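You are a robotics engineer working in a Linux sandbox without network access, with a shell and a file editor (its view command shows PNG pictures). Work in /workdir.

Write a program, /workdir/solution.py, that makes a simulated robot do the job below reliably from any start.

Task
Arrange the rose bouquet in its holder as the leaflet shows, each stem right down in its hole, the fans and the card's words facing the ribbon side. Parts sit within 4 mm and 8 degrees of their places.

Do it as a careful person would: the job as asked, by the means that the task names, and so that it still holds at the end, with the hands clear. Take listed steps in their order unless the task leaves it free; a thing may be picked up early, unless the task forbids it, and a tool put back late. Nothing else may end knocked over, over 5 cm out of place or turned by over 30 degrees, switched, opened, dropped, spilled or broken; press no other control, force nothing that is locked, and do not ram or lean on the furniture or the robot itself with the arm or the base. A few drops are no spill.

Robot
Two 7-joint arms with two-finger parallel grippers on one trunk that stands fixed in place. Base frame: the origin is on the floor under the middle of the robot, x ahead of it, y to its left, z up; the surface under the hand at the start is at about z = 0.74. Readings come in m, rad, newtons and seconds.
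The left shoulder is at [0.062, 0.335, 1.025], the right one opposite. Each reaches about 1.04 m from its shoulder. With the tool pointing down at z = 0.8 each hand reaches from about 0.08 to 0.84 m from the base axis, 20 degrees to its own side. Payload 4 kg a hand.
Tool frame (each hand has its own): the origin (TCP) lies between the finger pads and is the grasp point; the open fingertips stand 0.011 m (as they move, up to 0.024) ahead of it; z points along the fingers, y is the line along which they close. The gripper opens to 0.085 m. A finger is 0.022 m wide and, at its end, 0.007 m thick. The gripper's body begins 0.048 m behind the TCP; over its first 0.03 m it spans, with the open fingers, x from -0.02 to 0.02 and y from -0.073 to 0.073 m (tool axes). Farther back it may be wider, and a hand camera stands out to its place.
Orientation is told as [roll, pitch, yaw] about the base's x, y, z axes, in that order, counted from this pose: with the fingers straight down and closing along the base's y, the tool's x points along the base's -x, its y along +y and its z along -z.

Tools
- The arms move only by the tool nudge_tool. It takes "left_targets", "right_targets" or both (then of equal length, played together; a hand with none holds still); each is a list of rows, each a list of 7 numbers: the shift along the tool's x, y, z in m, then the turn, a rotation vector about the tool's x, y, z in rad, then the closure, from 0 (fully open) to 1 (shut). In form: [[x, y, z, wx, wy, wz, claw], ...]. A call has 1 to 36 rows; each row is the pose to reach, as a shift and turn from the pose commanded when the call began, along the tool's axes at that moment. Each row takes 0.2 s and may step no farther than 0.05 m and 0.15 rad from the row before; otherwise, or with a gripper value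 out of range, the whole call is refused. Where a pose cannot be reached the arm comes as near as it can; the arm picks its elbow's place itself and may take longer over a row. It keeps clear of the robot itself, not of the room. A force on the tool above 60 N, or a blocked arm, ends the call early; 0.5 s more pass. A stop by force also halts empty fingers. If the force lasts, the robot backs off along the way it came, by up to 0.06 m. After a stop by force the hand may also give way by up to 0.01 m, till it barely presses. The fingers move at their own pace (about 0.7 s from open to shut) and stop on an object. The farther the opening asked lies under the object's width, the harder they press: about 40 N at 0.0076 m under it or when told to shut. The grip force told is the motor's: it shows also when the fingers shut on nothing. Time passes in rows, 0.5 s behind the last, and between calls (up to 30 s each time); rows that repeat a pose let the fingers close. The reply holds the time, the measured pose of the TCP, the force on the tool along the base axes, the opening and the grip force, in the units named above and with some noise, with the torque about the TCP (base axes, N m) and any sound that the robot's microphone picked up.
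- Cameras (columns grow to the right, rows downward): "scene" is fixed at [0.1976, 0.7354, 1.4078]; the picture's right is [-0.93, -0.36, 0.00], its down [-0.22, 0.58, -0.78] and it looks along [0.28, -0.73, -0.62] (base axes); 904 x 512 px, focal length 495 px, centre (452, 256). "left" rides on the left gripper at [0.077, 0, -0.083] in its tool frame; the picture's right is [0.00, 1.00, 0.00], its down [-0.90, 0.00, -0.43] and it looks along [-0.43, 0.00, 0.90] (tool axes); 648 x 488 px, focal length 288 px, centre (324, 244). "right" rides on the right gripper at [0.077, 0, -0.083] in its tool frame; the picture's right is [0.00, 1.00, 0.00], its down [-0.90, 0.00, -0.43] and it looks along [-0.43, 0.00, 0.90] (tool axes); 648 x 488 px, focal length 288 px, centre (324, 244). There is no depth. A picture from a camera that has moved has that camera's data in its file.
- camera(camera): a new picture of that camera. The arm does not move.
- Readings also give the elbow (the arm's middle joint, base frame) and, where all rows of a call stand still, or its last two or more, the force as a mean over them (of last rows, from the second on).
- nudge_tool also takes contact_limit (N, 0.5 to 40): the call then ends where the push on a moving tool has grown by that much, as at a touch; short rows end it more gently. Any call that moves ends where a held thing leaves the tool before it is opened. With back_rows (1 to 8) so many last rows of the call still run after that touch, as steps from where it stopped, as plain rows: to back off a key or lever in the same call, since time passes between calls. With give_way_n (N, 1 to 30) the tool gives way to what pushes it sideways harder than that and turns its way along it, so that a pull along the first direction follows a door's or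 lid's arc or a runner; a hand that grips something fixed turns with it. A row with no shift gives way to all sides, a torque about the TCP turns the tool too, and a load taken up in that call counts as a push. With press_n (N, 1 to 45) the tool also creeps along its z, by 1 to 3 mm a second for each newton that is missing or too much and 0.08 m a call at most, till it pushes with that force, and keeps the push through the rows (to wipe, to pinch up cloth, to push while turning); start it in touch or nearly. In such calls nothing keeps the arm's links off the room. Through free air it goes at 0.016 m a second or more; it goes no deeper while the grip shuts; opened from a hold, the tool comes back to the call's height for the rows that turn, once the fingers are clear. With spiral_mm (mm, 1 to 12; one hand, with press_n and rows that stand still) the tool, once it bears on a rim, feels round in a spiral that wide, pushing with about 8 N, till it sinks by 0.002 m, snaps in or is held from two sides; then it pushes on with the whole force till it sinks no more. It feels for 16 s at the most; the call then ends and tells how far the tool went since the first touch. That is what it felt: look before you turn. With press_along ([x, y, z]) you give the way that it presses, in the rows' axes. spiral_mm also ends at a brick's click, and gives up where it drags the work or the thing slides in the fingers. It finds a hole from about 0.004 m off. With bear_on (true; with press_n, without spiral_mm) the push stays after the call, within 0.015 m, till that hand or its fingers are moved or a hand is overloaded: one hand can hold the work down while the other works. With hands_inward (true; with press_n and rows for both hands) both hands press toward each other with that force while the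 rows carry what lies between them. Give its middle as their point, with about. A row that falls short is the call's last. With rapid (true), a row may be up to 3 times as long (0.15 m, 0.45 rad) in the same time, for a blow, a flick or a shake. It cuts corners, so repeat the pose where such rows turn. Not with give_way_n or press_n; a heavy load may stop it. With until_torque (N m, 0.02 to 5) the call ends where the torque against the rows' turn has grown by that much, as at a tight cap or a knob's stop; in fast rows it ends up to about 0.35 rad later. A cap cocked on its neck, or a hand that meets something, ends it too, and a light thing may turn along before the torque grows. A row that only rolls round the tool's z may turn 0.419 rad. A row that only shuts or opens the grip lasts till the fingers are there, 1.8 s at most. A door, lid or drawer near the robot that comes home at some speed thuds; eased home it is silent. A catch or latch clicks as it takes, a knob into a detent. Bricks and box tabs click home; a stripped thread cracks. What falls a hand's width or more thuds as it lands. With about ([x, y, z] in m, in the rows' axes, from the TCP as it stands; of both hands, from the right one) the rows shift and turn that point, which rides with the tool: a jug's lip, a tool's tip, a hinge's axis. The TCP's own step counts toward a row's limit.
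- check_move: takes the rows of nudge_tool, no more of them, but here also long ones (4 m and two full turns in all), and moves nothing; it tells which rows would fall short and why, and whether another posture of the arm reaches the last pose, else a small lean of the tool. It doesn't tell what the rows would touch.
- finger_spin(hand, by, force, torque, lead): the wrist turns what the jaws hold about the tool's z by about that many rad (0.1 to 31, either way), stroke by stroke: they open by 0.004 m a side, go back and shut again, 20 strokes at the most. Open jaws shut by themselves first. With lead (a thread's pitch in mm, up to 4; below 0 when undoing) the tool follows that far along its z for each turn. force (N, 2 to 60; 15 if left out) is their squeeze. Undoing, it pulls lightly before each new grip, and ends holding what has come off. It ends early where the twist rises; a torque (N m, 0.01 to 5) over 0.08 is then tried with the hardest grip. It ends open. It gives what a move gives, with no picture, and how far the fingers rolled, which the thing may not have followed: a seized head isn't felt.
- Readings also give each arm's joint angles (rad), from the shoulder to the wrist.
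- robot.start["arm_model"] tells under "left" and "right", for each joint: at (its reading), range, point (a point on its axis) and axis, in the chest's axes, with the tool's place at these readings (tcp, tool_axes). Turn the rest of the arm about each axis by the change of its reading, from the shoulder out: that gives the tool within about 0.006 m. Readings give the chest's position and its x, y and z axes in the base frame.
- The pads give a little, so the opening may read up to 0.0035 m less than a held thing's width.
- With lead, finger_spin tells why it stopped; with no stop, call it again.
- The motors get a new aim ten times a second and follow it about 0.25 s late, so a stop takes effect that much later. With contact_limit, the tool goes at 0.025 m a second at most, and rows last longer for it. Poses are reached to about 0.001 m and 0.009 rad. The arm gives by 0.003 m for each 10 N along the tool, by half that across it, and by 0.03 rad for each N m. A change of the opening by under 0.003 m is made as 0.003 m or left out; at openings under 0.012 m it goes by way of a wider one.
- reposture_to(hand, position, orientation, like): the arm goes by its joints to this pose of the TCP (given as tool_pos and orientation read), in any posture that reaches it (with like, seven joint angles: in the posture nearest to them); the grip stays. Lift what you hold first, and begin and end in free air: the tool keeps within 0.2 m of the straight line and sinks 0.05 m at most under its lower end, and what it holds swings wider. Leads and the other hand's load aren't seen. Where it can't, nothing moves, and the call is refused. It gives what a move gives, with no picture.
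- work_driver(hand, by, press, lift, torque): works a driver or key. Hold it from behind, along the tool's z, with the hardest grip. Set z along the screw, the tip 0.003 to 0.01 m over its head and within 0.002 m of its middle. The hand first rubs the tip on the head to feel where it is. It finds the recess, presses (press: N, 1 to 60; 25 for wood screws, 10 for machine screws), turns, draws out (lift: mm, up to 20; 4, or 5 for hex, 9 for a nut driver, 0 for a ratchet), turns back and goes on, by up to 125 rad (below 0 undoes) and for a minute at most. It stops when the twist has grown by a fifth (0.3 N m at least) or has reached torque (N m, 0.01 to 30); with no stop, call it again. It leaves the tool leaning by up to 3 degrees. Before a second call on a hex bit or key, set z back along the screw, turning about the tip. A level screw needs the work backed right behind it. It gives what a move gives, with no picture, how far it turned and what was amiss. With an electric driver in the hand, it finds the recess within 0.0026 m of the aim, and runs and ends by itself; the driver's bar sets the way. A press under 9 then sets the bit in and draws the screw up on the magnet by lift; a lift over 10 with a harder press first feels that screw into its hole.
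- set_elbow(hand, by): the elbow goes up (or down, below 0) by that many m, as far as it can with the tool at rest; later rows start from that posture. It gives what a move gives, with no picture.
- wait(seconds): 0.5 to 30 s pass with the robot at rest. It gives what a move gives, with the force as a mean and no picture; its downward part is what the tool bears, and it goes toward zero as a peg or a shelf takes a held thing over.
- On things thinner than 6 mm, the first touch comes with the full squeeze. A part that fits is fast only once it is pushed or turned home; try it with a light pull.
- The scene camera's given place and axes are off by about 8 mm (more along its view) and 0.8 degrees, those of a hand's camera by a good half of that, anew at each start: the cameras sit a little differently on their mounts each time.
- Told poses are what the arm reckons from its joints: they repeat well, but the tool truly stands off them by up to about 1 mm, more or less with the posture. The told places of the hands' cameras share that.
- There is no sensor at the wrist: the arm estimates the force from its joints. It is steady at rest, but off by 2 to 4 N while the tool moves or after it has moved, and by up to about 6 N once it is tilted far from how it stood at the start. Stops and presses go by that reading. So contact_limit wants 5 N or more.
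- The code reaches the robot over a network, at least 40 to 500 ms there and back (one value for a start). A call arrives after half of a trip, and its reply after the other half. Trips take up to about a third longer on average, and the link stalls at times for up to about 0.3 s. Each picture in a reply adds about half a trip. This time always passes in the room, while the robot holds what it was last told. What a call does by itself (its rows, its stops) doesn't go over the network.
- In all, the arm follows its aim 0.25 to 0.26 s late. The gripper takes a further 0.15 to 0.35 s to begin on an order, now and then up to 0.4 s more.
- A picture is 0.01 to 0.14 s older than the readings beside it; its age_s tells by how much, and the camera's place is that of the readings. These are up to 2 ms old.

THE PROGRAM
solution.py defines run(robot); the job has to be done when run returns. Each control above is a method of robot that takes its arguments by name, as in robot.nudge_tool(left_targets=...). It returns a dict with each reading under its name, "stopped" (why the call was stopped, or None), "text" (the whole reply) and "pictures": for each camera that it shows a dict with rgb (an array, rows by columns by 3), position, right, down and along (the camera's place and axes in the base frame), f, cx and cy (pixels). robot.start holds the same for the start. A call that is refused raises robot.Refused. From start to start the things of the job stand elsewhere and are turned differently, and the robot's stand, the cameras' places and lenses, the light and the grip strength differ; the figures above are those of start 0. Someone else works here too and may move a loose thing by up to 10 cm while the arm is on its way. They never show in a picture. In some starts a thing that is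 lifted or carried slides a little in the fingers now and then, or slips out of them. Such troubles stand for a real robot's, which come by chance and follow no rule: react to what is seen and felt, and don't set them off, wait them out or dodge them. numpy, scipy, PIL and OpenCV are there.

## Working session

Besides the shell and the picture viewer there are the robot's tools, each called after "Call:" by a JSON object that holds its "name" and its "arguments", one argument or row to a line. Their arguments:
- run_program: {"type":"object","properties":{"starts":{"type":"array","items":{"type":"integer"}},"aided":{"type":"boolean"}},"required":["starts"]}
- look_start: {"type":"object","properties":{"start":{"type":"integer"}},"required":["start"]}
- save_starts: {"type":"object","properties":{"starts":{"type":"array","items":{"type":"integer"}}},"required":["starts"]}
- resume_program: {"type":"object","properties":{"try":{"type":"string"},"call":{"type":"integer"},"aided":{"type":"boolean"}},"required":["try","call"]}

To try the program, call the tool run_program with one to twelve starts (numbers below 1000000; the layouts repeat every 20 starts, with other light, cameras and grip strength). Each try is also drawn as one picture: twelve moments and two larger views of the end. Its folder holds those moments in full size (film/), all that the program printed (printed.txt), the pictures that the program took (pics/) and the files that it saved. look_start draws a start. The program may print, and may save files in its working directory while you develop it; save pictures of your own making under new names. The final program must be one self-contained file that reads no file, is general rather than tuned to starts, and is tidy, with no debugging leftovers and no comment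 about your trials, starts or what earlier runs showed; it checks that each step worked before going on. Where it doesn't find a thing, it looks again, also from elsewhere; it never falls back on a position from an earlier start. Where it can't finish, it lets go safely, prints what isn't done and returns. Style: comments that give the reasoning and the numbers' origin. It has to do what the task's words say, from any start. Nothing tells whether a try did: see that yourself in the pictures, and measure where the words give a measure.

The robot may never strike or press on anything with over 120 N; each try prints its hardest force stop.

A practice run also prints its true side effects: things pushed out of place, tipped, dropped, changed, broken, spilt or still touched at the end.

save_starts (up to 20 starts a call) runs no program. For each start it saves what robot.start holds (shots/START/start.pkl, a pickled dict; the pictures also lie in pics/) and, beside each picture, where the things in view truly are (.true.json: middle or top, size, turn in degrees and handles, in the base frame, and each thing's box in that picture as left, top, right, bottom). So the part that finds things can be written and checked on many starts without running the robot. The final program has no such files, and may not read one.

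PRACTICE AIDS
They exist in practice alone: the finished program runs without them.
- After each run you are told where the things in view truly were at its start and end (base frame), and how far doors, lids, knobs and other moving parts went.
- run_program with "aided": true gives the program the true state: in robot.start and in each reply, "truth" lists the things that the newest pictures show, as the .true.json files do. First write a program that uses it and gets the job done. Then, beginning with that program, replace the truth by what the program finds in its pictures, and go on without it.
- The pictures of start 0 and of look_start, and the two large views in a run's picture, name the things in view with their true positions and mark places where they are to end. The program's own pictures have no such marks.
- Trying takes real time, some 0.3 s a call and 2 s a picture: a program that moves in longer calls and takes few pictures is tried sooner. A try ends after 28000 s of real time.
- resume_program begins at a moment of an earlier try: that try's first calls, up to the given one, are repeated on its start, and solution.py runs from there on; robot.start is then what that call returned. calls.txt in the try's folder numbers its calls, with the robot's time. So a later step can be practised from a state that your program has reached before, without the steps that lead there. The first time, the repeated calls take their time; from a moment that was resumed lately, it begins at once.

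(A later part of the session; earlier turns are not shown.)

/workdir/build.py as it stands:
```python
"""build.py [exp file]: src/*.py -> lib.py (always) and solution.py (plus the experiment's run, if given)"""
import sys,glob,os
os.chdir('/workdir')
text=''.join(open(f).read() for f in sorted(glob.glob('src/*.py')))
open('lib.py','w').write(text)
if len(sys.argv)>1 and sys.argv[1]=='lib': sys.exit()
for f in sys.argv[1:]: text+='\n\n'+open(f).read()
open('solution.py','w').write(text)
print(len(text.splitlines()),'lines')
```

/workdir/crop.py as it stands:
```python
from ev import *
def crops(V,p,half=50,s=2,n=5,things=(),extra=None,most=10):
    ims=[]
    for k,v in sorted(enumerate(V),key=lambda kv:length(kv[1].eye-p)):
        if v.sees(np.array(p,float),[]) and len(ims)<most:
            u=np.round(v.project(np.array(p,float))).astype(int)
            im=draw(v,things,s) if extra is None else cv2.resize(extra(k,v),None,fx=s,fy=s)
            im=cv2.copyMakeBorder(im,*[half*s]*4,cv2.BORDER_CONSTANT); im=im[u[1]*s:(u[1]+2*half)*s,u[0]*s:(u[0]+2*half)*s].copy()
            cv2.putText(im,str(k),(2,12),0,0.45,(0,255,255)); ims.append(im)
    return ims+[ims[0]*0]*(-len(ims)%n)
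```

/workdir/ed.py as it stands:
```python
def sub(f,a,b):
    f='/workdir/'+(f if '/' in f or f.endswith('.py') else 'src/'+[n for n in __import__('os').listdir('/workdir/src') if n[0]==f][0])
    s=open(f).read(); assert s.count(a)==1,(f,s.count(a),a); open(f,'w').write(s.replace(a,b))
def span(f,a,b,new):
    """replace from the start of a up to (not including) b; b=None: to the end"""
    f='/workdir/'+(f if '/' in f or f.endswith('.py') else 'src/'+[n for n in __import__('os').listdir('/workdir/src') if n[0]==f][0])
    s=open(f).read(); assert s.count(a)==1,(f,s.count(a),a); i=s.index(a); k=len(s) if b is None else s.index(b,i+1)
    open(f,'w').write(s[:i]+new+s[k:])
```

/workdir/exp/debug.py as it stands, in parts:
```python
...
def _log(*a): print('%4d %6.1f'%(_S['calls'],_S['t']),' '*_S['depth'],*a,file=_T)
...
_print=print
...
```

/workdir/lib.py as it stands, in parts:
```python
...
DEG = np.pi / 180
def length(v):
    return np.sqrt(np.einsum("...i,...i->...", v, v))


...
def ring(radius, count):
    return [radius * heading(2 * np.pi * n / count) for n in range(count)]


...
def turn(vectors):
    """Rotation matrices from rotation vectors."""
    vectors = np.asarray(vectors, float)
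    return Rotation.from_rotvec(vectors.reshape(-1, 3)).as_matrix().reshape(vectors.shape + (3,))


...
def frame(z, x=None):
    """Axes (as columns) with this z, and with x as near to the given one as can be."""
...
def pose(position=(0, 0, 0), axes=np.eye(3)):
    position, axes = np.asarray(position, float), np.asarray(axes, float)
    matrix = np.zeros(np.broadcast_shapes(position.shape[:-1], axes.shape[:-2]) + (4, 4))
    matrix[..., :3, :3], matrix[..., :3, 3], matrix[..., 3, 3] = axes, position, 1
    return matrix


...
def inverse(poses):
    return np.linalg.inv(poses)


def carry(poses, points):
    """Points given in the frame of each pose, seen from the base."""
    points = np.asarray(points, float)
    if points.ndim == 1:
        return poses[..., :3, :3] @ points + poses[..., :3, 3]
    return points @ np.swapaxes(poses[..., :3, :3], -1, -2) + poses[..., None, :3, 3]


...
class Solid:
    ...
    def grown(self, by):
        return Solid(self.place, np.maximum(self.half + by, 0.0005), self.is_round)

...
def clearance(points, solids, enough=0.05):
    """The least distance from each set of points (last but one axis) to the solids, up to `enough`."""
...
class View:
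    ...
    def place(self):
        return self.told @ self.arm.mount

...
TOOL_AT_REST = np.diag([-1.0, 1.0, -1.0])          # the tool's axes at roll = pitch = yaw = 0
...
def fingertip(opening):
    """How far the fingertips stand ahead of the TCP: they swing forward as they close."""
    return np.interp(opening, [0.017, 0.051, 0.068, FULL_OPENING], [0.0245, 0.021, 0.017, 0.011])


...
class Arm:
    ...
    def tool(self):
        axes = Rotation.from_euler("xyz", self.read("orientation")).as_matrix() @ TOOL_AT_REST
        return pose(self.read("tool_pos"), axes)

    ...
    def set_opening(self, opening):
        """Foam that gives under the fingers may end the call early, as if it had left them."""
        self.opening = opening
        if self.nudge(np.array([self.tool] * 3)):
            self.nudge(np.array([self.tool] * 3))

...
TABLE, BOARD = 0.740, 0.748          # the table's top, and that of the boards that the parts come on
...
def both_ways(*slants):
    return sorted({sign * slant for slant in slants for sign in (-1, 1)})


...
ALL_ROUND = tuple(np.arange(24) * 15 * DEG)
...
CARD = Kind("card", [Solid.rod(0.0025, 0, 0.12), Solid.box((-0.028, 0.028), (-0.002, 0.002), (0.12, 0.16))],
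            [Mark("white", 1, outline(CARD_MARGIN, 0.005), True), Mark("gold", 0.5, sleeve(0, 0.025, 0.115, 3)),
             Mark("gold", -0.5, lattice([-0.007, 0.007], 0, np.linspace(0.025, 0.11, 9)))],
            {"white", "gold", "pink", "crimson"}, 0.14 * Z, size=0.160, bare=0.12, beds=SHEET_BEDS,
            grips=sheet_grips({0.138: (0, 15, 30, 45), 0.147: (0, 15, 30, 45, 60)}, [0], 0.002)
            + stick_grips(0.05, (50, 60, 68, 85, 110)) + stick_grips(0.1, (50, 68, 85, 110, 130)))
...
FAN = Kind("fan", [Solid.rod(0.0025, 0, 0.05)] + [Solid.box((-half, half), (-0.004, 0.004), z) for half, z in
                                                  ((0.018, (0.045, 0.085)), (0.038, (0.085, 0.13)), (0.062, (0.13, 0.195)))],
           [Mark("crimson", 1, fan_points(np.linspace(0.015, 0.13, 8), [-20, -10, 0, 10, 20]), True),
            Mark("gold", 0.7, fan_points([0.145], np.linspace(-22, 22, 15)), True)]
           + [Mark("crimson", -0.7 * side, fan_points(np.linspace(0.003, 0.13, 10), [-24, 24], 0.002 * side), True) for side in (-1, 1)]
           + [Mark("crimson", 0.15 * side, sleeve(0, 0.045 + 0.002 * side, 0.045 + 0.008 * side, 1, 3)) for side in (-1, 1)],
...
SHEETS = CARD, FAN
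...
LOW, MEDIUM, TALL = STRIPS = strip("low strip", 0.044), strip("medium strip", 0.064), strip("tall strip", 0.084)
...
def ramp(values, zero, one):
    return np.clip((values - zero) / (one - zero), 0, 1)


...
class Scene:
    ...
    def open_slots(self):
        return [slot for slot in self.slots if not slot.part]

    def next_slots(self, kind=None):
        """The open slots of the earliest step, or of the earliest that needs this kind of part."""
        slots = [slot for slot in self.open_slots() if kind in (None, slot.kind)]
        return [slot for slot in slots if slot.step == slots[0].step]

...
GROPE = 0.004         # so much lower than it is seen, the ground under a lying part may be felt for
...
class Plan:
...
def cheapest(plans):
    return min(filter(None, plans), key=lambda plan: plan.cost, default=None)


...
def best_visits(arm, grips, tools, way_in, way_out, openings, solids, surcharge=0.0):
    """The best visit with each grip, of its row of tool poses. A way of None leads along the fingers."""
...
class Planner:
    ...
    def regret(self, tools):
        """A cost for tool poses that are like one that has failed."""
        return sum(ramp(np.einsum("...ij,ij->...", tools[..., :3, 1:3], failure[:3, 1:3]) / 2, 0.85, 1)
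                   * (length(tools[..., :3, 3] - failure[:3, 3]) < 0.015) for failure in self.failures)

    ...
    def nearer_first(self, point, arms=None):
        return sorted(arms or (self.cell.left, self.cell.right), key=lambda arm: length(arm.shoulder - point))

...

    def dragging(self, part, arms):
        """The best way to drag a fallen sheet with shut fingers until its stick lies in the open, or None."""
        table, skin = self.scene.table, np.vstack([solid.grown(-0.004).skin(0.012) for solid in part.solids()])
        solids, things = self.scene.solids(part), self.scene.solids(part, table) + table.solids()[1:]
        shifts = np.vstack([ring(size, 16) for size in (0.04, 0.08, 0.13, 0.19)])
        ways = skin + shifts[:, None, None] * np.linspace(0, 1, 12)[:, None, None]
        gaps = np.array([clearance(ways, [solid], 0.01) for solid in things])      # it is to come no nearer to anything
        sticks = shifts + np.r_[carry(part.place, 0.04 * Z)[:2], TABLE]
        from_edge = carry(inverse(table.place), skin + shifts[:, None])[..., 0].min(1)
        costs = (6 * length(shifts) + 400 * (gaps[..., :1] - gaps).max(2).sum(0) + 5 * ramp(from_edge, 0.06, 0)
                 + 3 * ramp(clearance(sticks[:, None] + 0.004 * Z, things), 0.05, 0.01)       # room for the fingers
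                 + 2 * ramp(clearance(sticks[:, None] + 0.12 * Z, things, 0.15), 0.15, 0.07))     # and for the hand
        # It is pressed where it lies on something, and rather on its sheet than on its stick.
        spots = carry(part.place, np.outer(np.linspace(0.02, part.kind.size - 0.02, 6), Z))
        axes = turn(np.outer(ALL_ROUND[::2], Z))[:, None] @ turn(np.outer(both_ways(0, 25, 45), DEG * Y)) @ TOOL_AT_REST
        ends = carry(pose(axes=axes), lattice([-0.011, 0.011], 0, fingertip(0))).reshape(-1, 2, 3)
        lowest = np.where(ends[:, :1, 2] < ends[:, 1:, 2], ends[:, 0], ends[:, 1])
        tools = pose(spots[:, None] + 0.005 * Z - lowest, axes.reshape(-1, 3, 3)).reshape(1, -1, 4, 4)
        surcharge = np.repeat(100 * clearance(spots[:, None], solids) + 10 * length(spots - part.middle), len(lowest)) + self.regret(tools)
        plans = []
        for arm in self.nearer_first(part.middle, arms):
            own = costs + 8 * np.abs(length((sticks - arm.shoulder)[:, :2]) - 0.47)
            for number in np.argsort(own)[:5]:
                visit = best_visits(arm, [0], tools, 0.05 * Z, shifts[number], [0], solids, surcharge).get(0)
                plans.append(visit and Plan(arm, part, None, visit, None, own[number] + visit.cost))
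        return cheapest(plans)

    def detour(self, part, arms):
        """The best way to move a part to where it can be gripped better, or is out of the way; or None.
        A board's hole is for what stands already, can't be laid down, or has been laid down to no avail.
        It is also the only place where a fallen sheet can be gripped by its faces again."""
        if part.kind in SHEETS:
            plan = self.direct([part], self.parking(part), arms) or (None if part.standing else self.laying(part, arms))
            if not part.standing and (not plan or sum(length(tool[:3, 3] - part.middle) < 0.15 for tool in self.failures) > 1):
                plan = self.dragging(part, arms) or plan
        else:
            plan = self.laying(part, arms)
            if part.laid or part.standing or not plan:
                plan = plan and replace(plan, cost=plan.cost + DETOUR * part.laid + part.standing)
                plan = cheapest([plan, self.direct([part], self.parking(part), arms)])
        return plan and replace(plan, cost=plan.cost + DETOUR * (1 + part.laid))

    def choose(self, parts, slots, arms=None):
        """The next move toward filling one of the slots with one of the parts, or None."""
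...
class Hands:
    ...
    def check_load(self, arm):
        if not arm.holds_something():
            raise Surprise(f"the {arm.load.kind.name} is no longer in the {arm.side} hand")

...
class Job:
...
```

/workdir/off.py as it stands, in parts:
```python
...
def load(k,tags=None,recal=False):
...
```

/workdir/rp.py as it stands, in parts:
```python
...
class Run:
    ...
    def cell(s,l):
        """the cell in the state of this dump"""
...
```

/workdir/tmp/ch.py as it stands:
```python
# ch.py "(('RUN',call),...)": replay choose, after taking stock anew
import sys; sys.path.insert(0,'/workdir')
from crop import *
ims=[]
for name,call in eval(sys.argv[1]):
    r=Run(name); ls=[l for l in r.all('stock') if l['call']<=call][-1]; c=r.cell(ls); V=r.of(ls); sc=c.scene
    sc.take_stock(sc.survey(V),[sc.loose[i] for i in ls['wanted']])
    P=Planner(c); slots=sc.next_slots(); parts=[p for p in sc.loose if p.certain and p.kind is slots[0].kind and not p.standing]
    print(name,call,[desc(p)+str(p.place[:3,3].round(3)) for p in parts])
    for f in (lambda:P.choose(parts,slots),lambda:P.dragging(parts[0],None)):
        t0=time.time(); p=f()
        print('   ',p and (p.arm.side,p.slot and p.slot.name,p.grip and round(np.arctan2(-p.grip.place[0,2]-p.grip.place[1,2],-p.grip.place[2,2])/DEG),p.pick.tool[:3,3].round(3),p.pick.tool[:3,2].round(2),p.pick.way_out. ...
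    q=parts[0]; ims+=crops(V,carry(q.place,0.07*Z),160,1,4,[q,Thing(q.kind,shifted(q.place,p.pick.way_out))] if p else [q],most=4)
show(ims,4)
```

View /workdir/tmp/a.png

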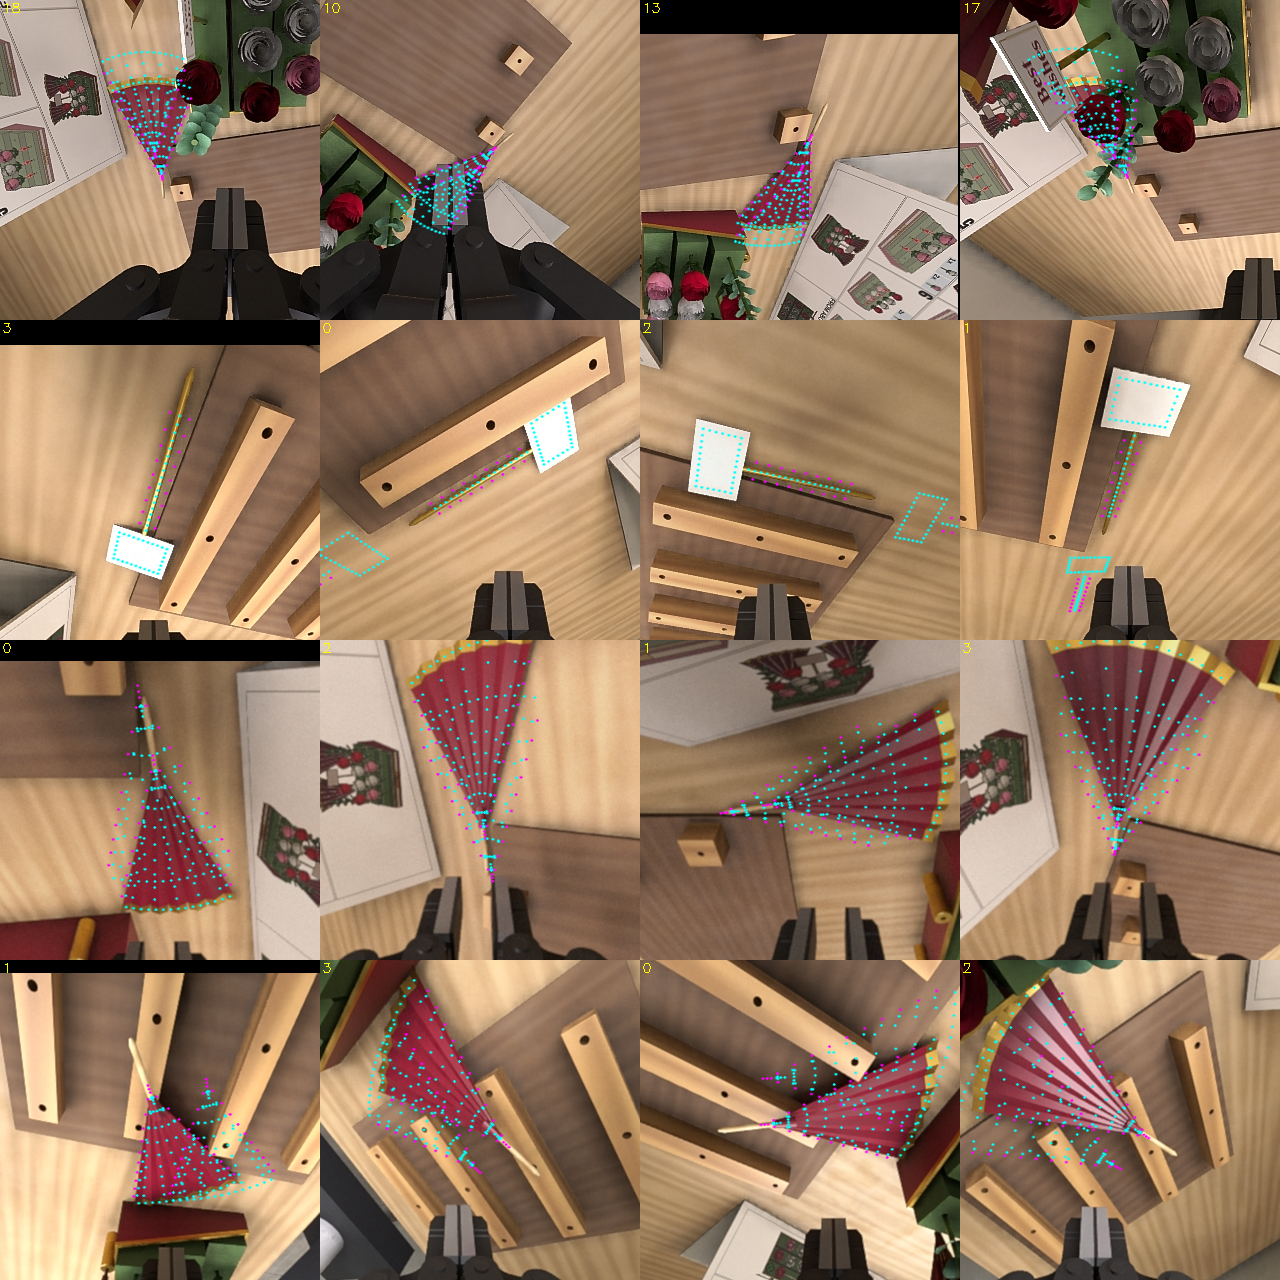

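```bash
cd /workdir && cat > tmp/e5.py <<'EOF'
import sys; sys.path.insert(0,'/workdir')
from ed import *
span('h','''    def dragging(self, part, arms):''','''    def detour(''','''    def drag_costs(self, part, shifts):
        """What speaks against each of these shifts of a fallen sheet. It should come no nearer to anything
        on its way, and end well on the table, with its stick in the open and fit to be gripped."""
        table, skin = self.scene.table, np.vstack([solid.grown(-0.004).skin(0.012) for solid in part.solids()])
        things = self.scene.solids(part, table) + table.solids()[1:]
        ways = skin + shifts[:, None, None] * np.linspace(0, 1, 12)[:, None, None]
        gaps = np.array([clearance(ways, [solid], 0.008) for solid in things])
        ends = pose(shifts + np.r_[part.place[:2, 3], TABLE + 0.003], frame(part.axis * [1, 1, 0], np.cross(Z, part.axis)))
        ends[:, 2, 3] += (BOARD - TABLE) * (clearance(carry(ends, [0.03 * Z]), things) < 0) + GROPE
        sticks = carry(ends, [0.04 * Z])
        tools = ends[:, None] @ np.array([grip.place for grip in part.kind.grips if not grip.final])
        onward = np.full(len(shifts), 7.0)
        for arm in (self.cell.left, self.cell.right):
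            for number, visit in best_visits(arm, range(len(tools)), tools, None, 0.07 * Z, [0.02] * len(tools), self.scene.solids(part)).items():
                onward[number] = min(onward[number], visit.cost)
        return (onward + 6 * length(shifts) + 400 * (gaps[..., :1] - gaps).max(2).sum(0)
                + 5 * ramp(carry(inverse(table.place), ways[:, -1])[..., 0].min(1), 0.06, 0)
                + 2 * ramp(clearance(sticks + 0.12 * Z, things, 0.15), 0.15, 0.07) + 3 * np.abs(length(sticks[:, 0, :2]) - 0.5))

    def dragging(self, part, arms):
        """The best way to drag a fallen sheet with shut fingers, or None. It is pressed where it lies on
        something, and rather on its sheet than on its stick."""
        shifts, solids = np.vstack([ring(size, 16) for size in (0.02, 0.04, 0.08, 0.13, 0.19)]), self.scene.solids(part)
        costs = self.drag_costs(part, shifts)
        spots = carry(part.place, np.outer(np.linspace(0.02, part.kind.size - 0.02, 6), Z))
        axes = (turn(np.outer(ALL_ROUND[::2], Z))[:, None] @ turn(np.outer(both_ways(0, 25, 45), DEG * Y)) @ TOOL_AT_REST).reshape(-1, 3, 3)
        lowest = axes[:, :, 2] * fingertip(0) - axes[:, :, 0] * 0.011 * np.sign(axes[:, 2:, 0].round(3))      # of the fingers' ends
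        tools = pose(spots[:, None] + 0.005 * Z - lowest, axes).reshape(1, -1, 4, 4)
        surcharge = np.repeat(100 * clearance(spots[:, None], solids) + 10 * length(spots - part.middle), len(axes)) + self.regret(tools)
        return cheapest(Plan(arm, part, None, visit, None, costs[number] + visit.cost)
                        for arm in self.nearer_first(part.middle, arms) for number in np.argsort(costs)[:5]
                        for visit in best_visits(arm, [0], tools, 0.05 * Z, shifts[number], [0], solids, surcharge).values())

''')
EOF
python3 tmp/e5.py && python3 build.py lib && python3 tmp/ch.py "(('026_start135',1888),('026_start131',1593),('026_start131',2739),('026_start133',1607))" | sed 's/np.float64//g; s/array//g'
```

```text
026_start135 1888 ['fan@[0.679 0.197 0.747] t94 s0.87[0.697 0.325 0.757]']
    ('left', None, None, ([0.678, 0.183, 0.775]), ([ 0.,  0., -1.]), ([-0.  , -0.08,  0.  ]), (8.7)) 9.8s
    ('left', None, None, ([0.678, 0.183, 0.775]), ([ 0.,  0., -1.]), ([-0.  , -0.08,  0.  ]), (6.2)) 7.5s
026_start131 1593 ['card@[ 0.572 -0.133  0.746] t87 s0.93[ 0.577 -0.272  0.739]']
    ('right', None, None, ([ 0.572, -0.133,  0.778]), ([-0.21,  0.37, -0.91]), ([0.08, 0.  , 0.  ]), (4.7)) 10.2s
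    ('right', None, None, ([ 0.572, -0.133,  0.778]), ([-0.21,  0.37, -0.91]), ([0.08, 0.  , 0.  ]), (2.2)) 9.9s
026_start131 2739 ['fan@[0.541 0.206 0.744] t90 s0.92[0.548 0.336 0.743]']
    ('left', None, None, ([0.54 , 0.192, 0.774]), ([ 0.,  0., -1.]), ([-0.018,  0.008,  0.   ]), (7.7)) 9.9s
    ('left', None, None, ([0.54 , 0.192, 0.774]), ([ 0.,  0., -1.]), ([-0.018,  0.008,  0.   ]), (5.2)) 8.3s
026_start133 1607 ['fan@[0.414 0.371 0.753] t91 s0.90[0.543 0.384 0.755]']
    ('left', "part in the fans' stand", 68, ([0.503, 0.379, 0.778]), ([ 0.39,  0.06, -0.92]), ([0.  , 0.  , 0.07]), (6.4)) 2.2s
    ('left', None, None, ([0.401, 0.37 , 0.784]), ([-0.42,  0.  , -0.91]), ([-0.028, -0.028,  0.   ]), (1.9)) 10.5s
```

```bash
cd /workdir && cat > tmp/e6.py <<'EOF'
import sys; sys.path.insert(0,'/workdir')
from ed import *
sub('h','''        gaps = np.array([clearance(ways, [solid], 0.008) for solid in things])
''','''        touches = ramp(clearance(ways[..., None, :], things, 0.006), 0.006, -0.001)
''')
sub('h','''        ends[:, 2, 3] += (BOARD - TABLE) * (clearance(carry(ends, [0.03 * Z]), things) < 0) + GROPE
''','''        on_board = (clearance(carry(ends, [0.03 * Z]), things) < 0) & (carry(part.place, 0.03 * Z)[2] > BOARD)
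        ends[:, 2, 3] += (BOARD - TABLE) * on_board + GROPE
''')
sub('h','400 * (gaps[..., :1] - gaps).max(2).sum(0)','50 * (touches - touches[:, :1]).max(1).mean(1)')
EOF
python3 tmp/e6.py && python3 build.py lib && python3 tmp/ch.py "(('026_start135',1888),('026_start131',1593),('026_start131',2739),('026_start133',1607))" | sed 's/np.float64//g; s/array//g'
```

```text
026_start135 1888 ['fan@[0.679 0.197 0.747] t94 s0.87[0.697 0.325 0.757]']
    ('left', None, None, ([0.678, 0.183, 0.775]), ([ 0.,  0., -1.]), ([-0.  , -0.08,  0.  ]), (7.1)) 10.0s
    ('left', None, None, ([0.678, 0.183, 0.775]), ([ 0.,  0., -1.]), ([-0.  , -0.08,  0.  ]), (4.6)) 7.8s
026_start131 1593 ['card@[ 0.572 -0.133  0.746] t87 s0.93[ 0.577 -0.272  0.739]']
    ('right', None, None, ([ 0.572, -0.133,  0.778]), ([-0.21,  0.37, -0.91]), ([0.08, 0.  , 0.  ]), (4.7)) 10.3s
    ('right', None, None, ([ 0.572, -0.133,  0.778]), ([-0.21,  0.37, -0.91]), ([0.08, 0.  , 0.  ]), (2.2)) 9.8s
026_start131 2739 ['fan@[0.541 0.206 0.744] t90 s0.92[0.548 0.336 0.743]']
    ('left', None, None, ([0.54 , 0.192, 0.774]), ([ 0.,  0., -1.]), ([ 0.008, -0.018,  0.   ]), (5.3)) 10.6s
    ('left', None, None, ([0.54 , 0.192, 0.774]), ([ 0.,  0., -1.]), ([ 0.008, -0.018,  0.   ]), (2.8)) 9.1s
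026_start133 1607 ['fan@[0.414 0.371 0.753] t91 s0.90[0.543 0.384 0.755]']
    ('left', "part in the fans' stand", 68, ([0.503, 0.379, 0.778]), ([ 0.39,  0.06, -0.92]), ([0.  , 0.  , 0.07]), (6.4)) 2.4s
    ('left', None, None, ([0.401, 0.37 , 0.784]), ([-0.42,  0.  , -0.91]), ([-0.028, -0.028,  0.   ]), (1.9)) 11.2s
```

View /workdir/tmp/a.png

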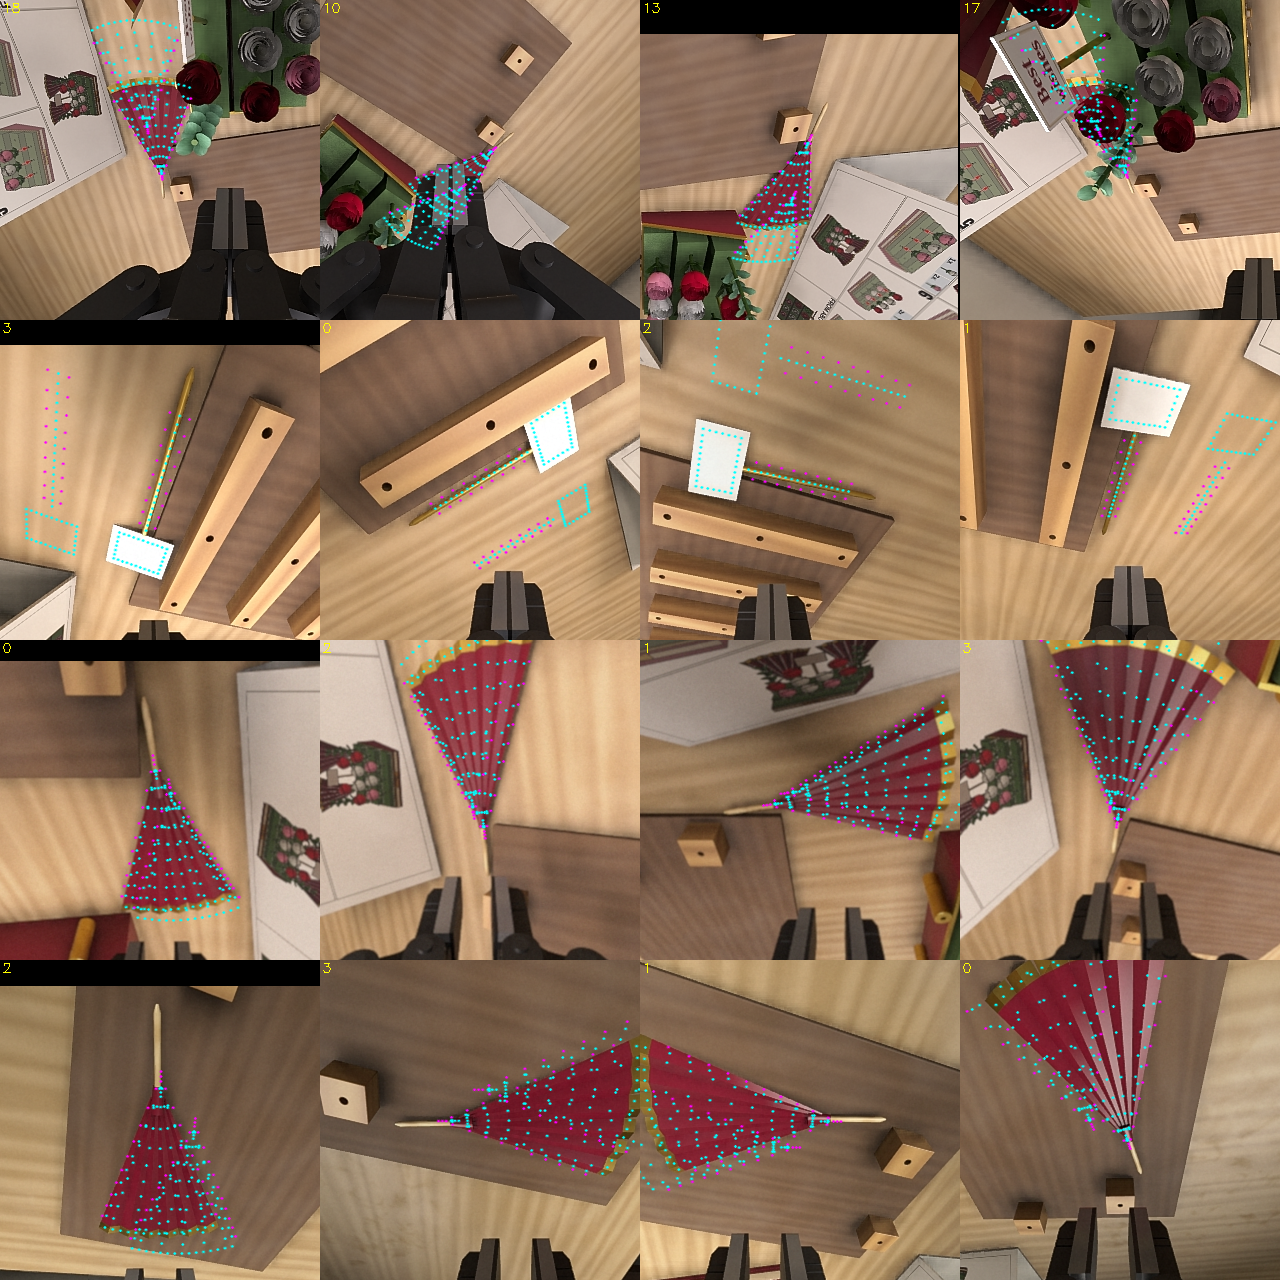

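```bash
cd /workdir && cat > exp/sheetsfirst.py <<'EOF'
# practice only: fans, tall strip and card alone; each sheet is let fall twice; every other fall is followed by a drag
def _ns(self,kind=None):
    order={FAN:0,TALL:1,CARD:2}
    slots=sorted((s for s in self.open_slots() if kind in (None,s.kind)),key=lambda s:order.get(s.kind,3+s.step))
    if kind is None and slots[0].kind not in order: raise KeyboardInterrupt
    return [s for s in slots if s.step==slots[0].step]
Scene.next_slots=_ns
_gs=Hands.gauge_stem; _dropped=collections.Counter(); _S['force']=0
def _gm(self,arm,raised):
    _gs(self,arm,raised)
    k=arm.load.kind; done=sum(1 for s in self.scene.slots if s.kind is k and s.part)
    if k in SHEETS and arm.grip.final and _dropped[k]<(3 if k is FAN else 1) and _dropped[k]<2*(done+1):
        _dropped[k]+=1; _S['force']=sum(_dropped.values())%2==0
        _log('INDUCED DROP',arm.tool[:3,3],'edge',self.scene.table.place[0,3].round(2)); arm.set_opening(0.016); arm.set_opening(0); self.check_load(arm)
Hands.gauge_stem=_gm
_dt=Planner.detour
def _dt2(self,part,arms):
    return _S['force'] and part.kind in SHEETS and not part.standing and self.dragging(part,arms) or _dt(self,part,arms)
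Planner.detour=_dt2
_dg=Hands.drag
def _dg2(self,plan):
    _S['force']=0; _dg(self,plan)
Hands.drag=_dg2
_tn2=Job.take_note; _lost=collections.Counter()
def _t2(self,f):
    if 'no part for' in str(f):
        s=self.scene.next_slots()[0]; _lost[s]+=1
        if _lost[s]>=2: self.scene.slots.remove(s); _print('GAVE UP',s.name); _log('GAVE UP',s.name)
    return _tn2(self,f)
Job.take_note=_t2
_LIMIT=20
EOF
python3 build.py exp/debug.py exp/sheetsfirst.py && python3 -c "import solution" ; rm -f trace.txt log.pkl
```

```text
2723 lines
```

Call:
{"name": "run_program", "arguments": {
  "starts": [136,141,142,143,144,145],
  "aided": true
}}

```text
start 136: the program ran to its end; ended at 4600 s after 2798 calls; force stops 0; side effects: none; picture: runs/027_start136/film.png
truly, at the start (base frame, m): bouquet holder middle [0.528, -0.013, 0.775], turned -89.0 degrees; low foam strip middle [0.382, 0.217, 0.77], turned 83.0 degrees; medium foam strip middle [0.459, 0.266, 0.78], turned -97.0 degrees; tall foam strip middle [0.546, 0.297, 0.79], turned 89.0 degrees; short rose middle [0.428, -0.229, 0.768], turned 102.0 degrees; short rose middle [0.4, -0.33, 0.802], turned -90.0 degrees; short rose middle [0.471, -0.539, 0.755], turned -82.0 degrees; short rose middle [0.467, -0.169, 0.755], turned -8.0 degrees; short rose middle [0.477, -0.33, 0.802], turned -90.0 degrees; short rose middle [0.477, -0.408, 0.802], turned -90.0 degrees; short rose middle [0.587, -0.193, 0.756], turned -30.0 degrees; short rose middle [0.553, -0.328, 0.802], turned -90.0 degrees; short rose middle [0.542, -0.459, 0.758], turned -124.0 degrees; eucalyptus sprig middle [0.638, -0.199, 0.755], turned 136.0 degrees; eucalyptus sprig middle [0.632, -0.328, 0.827], turned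 -90.0 degrees; card pick middle [0.626, -0.41, 0.828], turned -90.0 degrees
truly, at the end (base frame, m): bouquet holder middle [0.528, -0.013, 0.775], turned -89.0 degrees; low foam strip middle [0.382, 0.217, 0.77], turned 83.0 degrees; medium foam strip middle [0.459, 0.266, 0.78], turned -97.0 degrees; tall foam strip middle [0.569, -0.012, 0.788], turned 91.0 degrees; short rose middle [0.406, -0.23, 0.763], turned 105.0 degrees; short rose middle [0.399, -0.332, 0.802], turned -90.0 degrees; short rose middle [0.471, -0.539, 0.755], turned -81.0 degrees; short rose middle [0.463, -0.166, 0.755], turned -2.0 degrees; short rose middle [0.476, -0.331, 0.802], turned -90.0 degrees; short rose middle [0.477, -0.404, 0.802], turned -89.0 degrees; short rose middle [0.572, -0.179, 0.756], turned -27.0 degrees; short rose middle [0.547, -0.331, 0.802], turned -89.0 degrees; short rose middle [0.525, -0.511, 0.761], turned 71.0 degrees; eucalyptus sprig middle [0.614, -0.167, 0.755], turned 147.0 degrees; eucalyptus sprig middle [0.555, -0.402, 0.826], turned -89.0 degrees; card pick middle [0.528, -0.214, 0.757], turned -103.0 degrees
140: the fan is no longer in the left hand
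399: the fan is no longer in the left hand
735: the fan is no longer in the right hand
1033: no part for the fan in socket 2 is to be seen
GAVE UP fan in socket 2
1203: no part for the fan in socket 2 is to be seen
1385: the card is no longer in the right hand
1613: the card is no longer where it was seen
2190: the fingers met something on their way to the card
2213: the fingers met something on their way to the card
2236: the fingers met something on their way to the card
2261: the fingers met something on their way to the card
2284: the fingers met something on their way to the card
ABORTED
real 3276 cpu 898 pics 628

start 141: the program ran to its end; ended at 5360 s after 2901 calls; force stops 0; side effects: none; picture: runs/027_start141/film.png
truly, at the start (base frame, m): bouquet holder middle [0.531, -0.079, 0.775], turned -110.0 degrees; low foam strip middle [0.388, 0.252, 0.77], turned -104.0 degrees; medium foam strip middle [0.459, 0.234, 0.78], turned -104.0 degrees; tall foam strip middle [0.531, 0.215, 0.79], turned -104.0 degrees; short rose middle [0.361, -0.294, 0.757], turned -156.0 degrees; short rose middle [0.399, -0.41, 0.802], turned -87.0 degrees; short rose middle [0.421, -0.478, 0.787], turned 126.0 degrees; short rose middle [0.466, -0.289, 0.766], turned 67.0 degrees; short rose middle [0.507, -0.363, 0.785], turned 6.0 degrees; short rose middle [0.534, -0.468, 0.783], turned -52.0 degrees; short rose middle [0.576, -0.232, 0.758], turned -35.0 degrees; short rose middle [0.558, -0.4, 0.802], turned -85.0 degrees; short rose middle [0.561, -0.481, 0.802], turned -87.0 degrees; eucalyptus sprig middle [0.623, -0.255, 0.755], turned 92.0 degrees; eucalyptus sprig middle [0.692, -0.305, 0.755], turned -27.0 degrees; card pick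 middle [0.633, -0.477, 0.828], turned -87.0 degrees
truly, at the end (base frame, m): bouquet holder middle [0.531, -0.079, 0.775], turned -110.0 degrees; low foam strip middle [0.388, 0.251, 0.77], turned -104.0 degrees; medium foam strip middle [0.46, 0.233, 0.78], turned -104.0 degrees; tall foam strip middle [0.532, 0.215, 0.79], turned -104.0 degrees; short rose middle [0.361, -0.294, 0.757], turned -156.0 degrees; short rose middle [0.398, -0.411, 0.802], turned -87.0 degrees; short rose middle [0.434, -0.504, 0.763], turned -121.0 degrees; short rose middle [0.457, -0.276, 0.758], turned 62.0 degrees; short rose middle [0.498, -0.36, 0.776], turned -26.0 degrees; short rose middle [0.52, -0.451, 0.763], turned -180.0 degrees; short rose middle [0.575, -0.232, 0.758], turned -36.0 degrees; short rose middle [0.552, -0.401, 0.802], turned -61.0 degrees; short rose middle [0.561, -0.483, 0.802], turned -78.0 degrees; eucalyptus sprig middle [0.621, -0.258, 0.755], turned 89.0 degrees; eucalyptus sprig middle [0.721, -0.305, 0.755], turned 34.0 degrees; card pick middle [0.64, -0.48, 0.828], turned -87.0 degrees
136: the fan is no longer in the right hand
270: the fan is no longer in the right hand
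475: no part for the fan in socket 1 is to be seen
635: the fingers shut to 0 mm on the fan
662: the fingers shut to 0 mm on the fan
982: the fingers shut to 0 mm on the fan
1287: the fingers shut to 0 mm on the fan
1714: the fingers shut to 0 mm on the fan
ABORTED
real 3658 cpu 1113 pics 648

start 142: the program ran to its end; ended at 1032 s after 651 calls; force stops 0; side effects: bouquet fan1 is still touched; picture: runs/027_start142/film.png
truly, at the start (base frame, m): bouquet holder middle [0.459, -0.029, 0.775], turned 116.0 degrees; low foam strip middle [0.351, 0.248, 0.77], turned -87.0 degrees; medium foam strip middle [0.425, 0.252, 0.78], turned -87.0 degrees; tall foam strip middle [0.499, 0.256, 0.79], turned -87.0 degrees; short rose middle [0.318, -0.223, 0.768], turned -177.0 degrees; short rose middle [0.35, -0.33, 0.802], turned -90.0 degrees; short rose middle [0.35, -0.408, 0.802], turned -90.0 degrees; short rose middle [0.425, -0.206, 0.756], turned -132.0 degrees; short rose middle [0.423, -0.33, 0.802], turned -90.0 degrees; short rose middle [0.423, -0.408, 0.802], turned -90.0 degrees; short rose middle [0.492, -0.163, 0.756], turned -83.0 degrees; short rose middle [0.503, -0.331, 0.802], turned -90.0 degrees; short rose middle [0.531, -0.507, 0.755], turned -82.0 degrees; eucalyptus sprig middle [0.625, -0.207, 0.755], turned -173.0 degrees; eucalyptus sprig middle [0.596, -0.289, 0.779], turned -58.0 degrees; card pick middle [0.576, -0.408, 0.828], turned -90.0 degrees
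truly, at the end (base frame, m): bouquet holder middle [0.459, -0.029, 0.775], turned 116.0 degrees; low foam strip middle [0.351, 0.248, 0.77], turned -87.0 degrees; medium foam strip middle [0.425, 0.252, 0.78], turned -87.0 degrees; tall foam strip middle [0.499, 0.255, 0.79], turned -87.0 degrees; short rose middle [0.318, -0.223, 0.768], turned -177.0 degrees; short rose middle [0.35, -0.33, 0.802], turned -90.0 degrees; short rose middle [0.35, -0.408, 0.802], turned -90.0 degrees; short rose middle [0.425, -0.206, 0.756], turned -132.0 degrees; short rose middle [0.423, -0.33, 0.802], turned -90.0 degrees; short rose middle [0.423, -0.408, 0.802], turned -90.0 degrees; short rose middle [0.492, -0.163, 0.756], turned -83.0 degrees; short rose middle [0.503, -0.331, 0.802], turned -90.0 degrees; short rose middle [0.531, -0.507, 0.755], turned -82.0 degrees; eucalyptus sprig middle [0.625, -0.207, 0.755], turned -173.0 degrees; eucalyptus sprig middle [0.596, -0.289, 0.779], turned -58.0 degrees; card pick middle [0.576, -0.408, 0.828], turned -90.0 degrees
136: the fan is no longer in the left hand
266: the fan is no longer in the left hand
453: the part in the fans' stand did not go down
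491: the part in the fans' stand did not go down
529: the part in the fans' stand did not go down
565: the part in the fans' stand did not go down
626: the fingers shut to 0 mm on the fan
651: no place to lay the fan down
651: no place to lay the fan down
651: no place to lay the fan down
651: no place to lay the fan down
651: no place to lay the fan down
ABORTED
real 793 cpu 167 pics 127

start 143: the program ran to its end; ended at 2735 s after 1799 calls; force stops 0; side effects: bouquet fan0 on the floor; picture: runs/027_start143/film.png
truly, at the start (base frame, m): bouquet holder middle [0.544, -0.001, 0.775], turned -175.0 degrees; low foam strip middle [0.446, 0.253, 0.77], turned -87.0 degrees; medium foam strip middle [0.52, 0.256, 0.78], turned -87.0 degrees; tall foam strip middle [0.594, 0.26, 0.79], turned -87.0 degrees; short rose middle [0.412, -0.189, 0.756], turned -45.0 degrees; short rose middle [0.45, -0.28, 0.802], turned -90.0 degrees; short rose middle [0.53, -0.481, 0.755], turned -31.0 degrees; short rose middle [0.489, -0.21, 0.768], turned 159.0 degrees; short rose middle [0.527, -0.28, 0.802], turned -90.0 degrees; short rose middle [0.527, -0.358, 0.802], turned -90.0 degrees; short rose middle [0.62, -0.173, 0.763], turned 97.0 degrees; short rose middle [0.604, -0.281, 0.802], turned -90.0 degrees; short rose middle [0.642, -0.399, 0.763], turned -180.0 degrees; eucalyptus sprig middle [0.726, -0.133, 0.755], turned 8.0 degrees; eucalyptus sprig middle [0.731, -0.356, 0.755], turned 19.0 degrees; card pick middle [0.676, -0.359, 0.828], turned -90.0 degrees
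truly, at the end (base frame, m): bouquet holder middle [0.544, -0.001, 0.775], turned -175.0 degrees; low foam strip middle [0.447, 0.254, 0.77], turned -87.0 degrees; medium foam strip middle [0.521, 0.257, 0.78], turned -87.0 degrees; tall foam strip middle [0.547, -0.043, 0.788], turned -174.0 degrees; short rose middle [0.412, -0.189, 0.756], turned -45.0 degrees; short rose middle [0.45, -0.28, 0.802], turned -90.0 degrees; short rose middle [0.53, -0.481, 0.755], turned -31.0 degrees; short rose middle [0.489, -0.209, 0.768], turned 159.0 degrees; short rose middle [0.527, -0.28, 0.802], turned -90.0 degrees; short rose middle [0.527, -0.357, 0.802], turned -90.0 degrees; short rose middle [0.621, -0.172, 0.763], turned 97.0 degrees; short rose middle [0.604, -0.281, 0.802], turned -90.0 degrees; short rose middle [0.642, -0.399, 0.763], turned 178.0 degrees; eucalyptus sprig middle [0.726, -0.133, 0.755], turned 8.0 degrees; eucalyptus sprig middle [0.731, -0.356, 0.755], turned 19.0 degrees; card pick middle [0.635, -0.396, 0.776], turned -139.0 degrees
135: the fan is no longer in the left hand
393: the fan is no longer in the left hand
808: no part for the fan in socket 2 is to be seen
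GAVE UP fan in socket 2
1008: no part for the fan in socket 2 is to be seen
1120: the tall strip can't be set in as it is held
1150: the tall strip can't be set in as it is held
1187: the tall strip can't be set in as it is held
1223: the tall strip can't be set in as it is held
1259: the tall strip can't be set in as it is held
1295: the tall strip can't be set in as it is held
1332: the tall strip can't be set in as it is held
1362: the tall strip can't be set in as it is held
ABORTED
real 1692 cpu 285 pics 416

start 144: the program ran to its end; ended at 5248 s after 2782 calls; force stops 0; side effects: none; picture: runs/027_start144/film.png
truly, at the start (base frame, m): bouquet holder middle [0.388, -0.081, 0.775], turned -163.0 degrees; low foam strip middle [0.307, 0.232, 0.77], turned -95.0 degrees; medium foam strip middle [0.381, 0.226, 0.78], turned -95.0 degrees; tall foam strip middle [0.455, 0.219, 0.79], turned -95.0 degrees; short rose middle [0.254, -0.284, 0.755], turned -20.0 degrees; short rose middle [0.3, -0.38, 0.802], turned -90.0 degrees; short rose middle [0.282, -0.508, 0.755], turned 126.0 degrees; short rose middle [0.378, -0.267, 0.768], turned 123.0 degrees; short rose middle [0.377, -0.38, 0.802], turned -90.0 degrees; short rose middle [0.377, -0.458, 0.802], turned -90.0 degrees; short rose middle [0.49, -0.325, 0.763], turned 170.0 degrees; short rose middle [0.453, -0.379, 0.802], turned -90.0 degrees; short rose middle [0.472, -0.513, 0.755], turned 81.0 degrees; eucalyptus sprig middle [0.586, -0.5, 0.755], turned -22.0 degrees; eucalyptus sprig middle [0.532, -0.378, 0.827], turned -90.0 degrees; card pick middle [0.526, -0.46, 0.828], turned -90.0 degrees
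truly, at the end (base frame, m): bouquet holder middle [0.388, -0.081, 0.775], turned -163.0 degrees; low foam strip middle [0.308, 0.232, 0.77], turned -95.0 degrees; medium foam strip middle [0.382, 0.226, 0.78], turned -95.0 degrees; tall foam strip middle [0.447, 0.221, 0.79], turned -100.0 degrees; short rose middle [0.254, -0.284, 0.755], turned -20.0 degrees; short rose middle [0.3, -0.38, 0.802], turned -90.0 degrees; short rose middle [0.282, -0.508, 0.755], turned 126.0 degrees; short rose middle [0.378, -0.267, 0.767], turned 123.0 degrees; short rose middle [0.377, -0.38, 0.802], turned -90.0 degrees; short rose middle [0.377, -0.458, 0.802], turned -90.0 degrees; short rose middle [0.49, -0.325, 0.763], turned 171.0 degrees; short rose middle [0.453, -0.379, 0.802], turned -90.0 degrees; short rose middle [0.472, -0.513, 0.755], turned 81.0 degrees; eucalyptus sprig middle [0.645, -0.537, 0.755], turned 110.0 degrees; eucalyptus sprig middle [0.532, -0.377, 0.827], turned -90.0 degrees; card pick middle [0.297, -0.123, 0.786], turned 15.0 degrees
127: the fan is no longer in the left hand
254: the fan is no longer in the left hand
755: the fingers shut to 0 mm on the fan
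836: the fingers shut to 0 mm on the fan
1071: the fingers shut to 0 mm on the fan
1126: the fingers shut to 0 mm on the fan
1226: the fingers shut to 0 mm on the fan
1429: the fingers shut to 0 mm on the fan
1797: the part in the fans' stand did not go down
1835: the part in the fans' stand did not go down
1873: the part in the fans' stand did not go down
1914: the part in the fans' stand did not go down
GAVE UP tall strip
ABORTED
real 3383 cpu 845 pics 578

start 145: the program ran to its end; ended at 4734 s after 2901 calls; force stops 0; side effects: none; picture: runs/027_start145/film.png
truly, at the start (base frame, m): bouquet holder middle [0.495, 0.103, 0.775], turned 7.0 degrees; low foam strip middle [0.32, 0.271, 0.77], turned 85.0 degrees; medium foam strip middle [0.427, 0.353, 0.78], turned -96.0 degrees; tall foam strip middle [0.528, 0.471, 0.789], turned 84.0 degrees; short rose middle [0.311, -0.096, 0.756], turned 98.0 degrees; short rose middle [0.344, -0.231, 0.802], turned -89.0 degrees; short rose middle [0.345, -0.309, 0.802], turned -89.0 degrees; short rose middle [0.419, -0.151, 0.802], turned -89.0 degrees; short rose middle [0.421, -0.231, 0.802], turned -89.0 degrees; short rose middle [0.454, -0.287, 0.764], turned 8.0 degrees; short rose middle [0.497, -0.15, 0.802], turned -89.0 degrees; short rose middle [0.498, -0.227, 0.802], turned -89.0 degrees; short rose middle [0.549, -0.408, 0.755], turned -8.0 degrees; eucalyptus sprig middle [0.558, -0.111, 0.766], turned 49.0 degrees; eucalyptus sprig middle [0.576, -0.227, 0.827], turned -89.0 degrees; card pick middle [0.571, -0.309, 0.828], turned -90.0 degrees
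truly, at the end (base frame, m): bouquet holder middle [0.495, 0.103, 0.775], turned 7.0 degrees; low foam strip middle [0.287, 0.29, 0.77], turned 83.0 degrees; medium foam strip middle [0.396, 0.369, 0.78], turned -98.0 degrees; tall foam strip middle [0.501, 0.486, 0.789], turned 81.0 degrees; short rose middle [0.311, -0.096, 0.756], turned 98.0 degrees; short rose middle [0.344, -0.231, 0.802], turned -89.0 degrees; short rose middle [0.345, -0.309, 0.802], turned -89.0 degrees; short rose middle [0.419, -0.151, 0.802], turned -89.0 degrees; short rose middle [0.421, -0.231, 0.802], turned -89.0 degrees; short rose middle [0.454, -0.287, 0.764], turned 8.0 degrees; short rose middle [0.497, -0.15, 0.802], turned -89.0 degrees; short rose middle [0.498, -0.227, 0.802], turned -89.0 degrees; short rose middle [0.549, -0.408, 0.755], turned -8.0 degrees; eucalyptus sprig middle [0.558, -0.111, 0.766], turned 49.0 degrees; eucalyptus sprig middle [0.576, -0.227, 0.827], turned -89.0 degrees; card pick middle [0.571, -0.309, 0.828], turned -89.0 degrees
131: the fan is no longer in the left hand
260: the fan is no longer in the left hand
560: the fingers shut to 0 mm on the fan
635: the fingers shut to 0 mm on the fan
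1184: the left arm was stopped on its way: stopped in row 13 (left hand): the held thin
1295: the left arm was stopped on its way: stopped in row 9 (left hand): the held thing
1717: the fan is no longer in the left hand
2505: the fan is no longer in the left hand
2718: no part for the fan in socket 2 is to be seen
ABORTED
real 3195 cpu 981 pics 580
```

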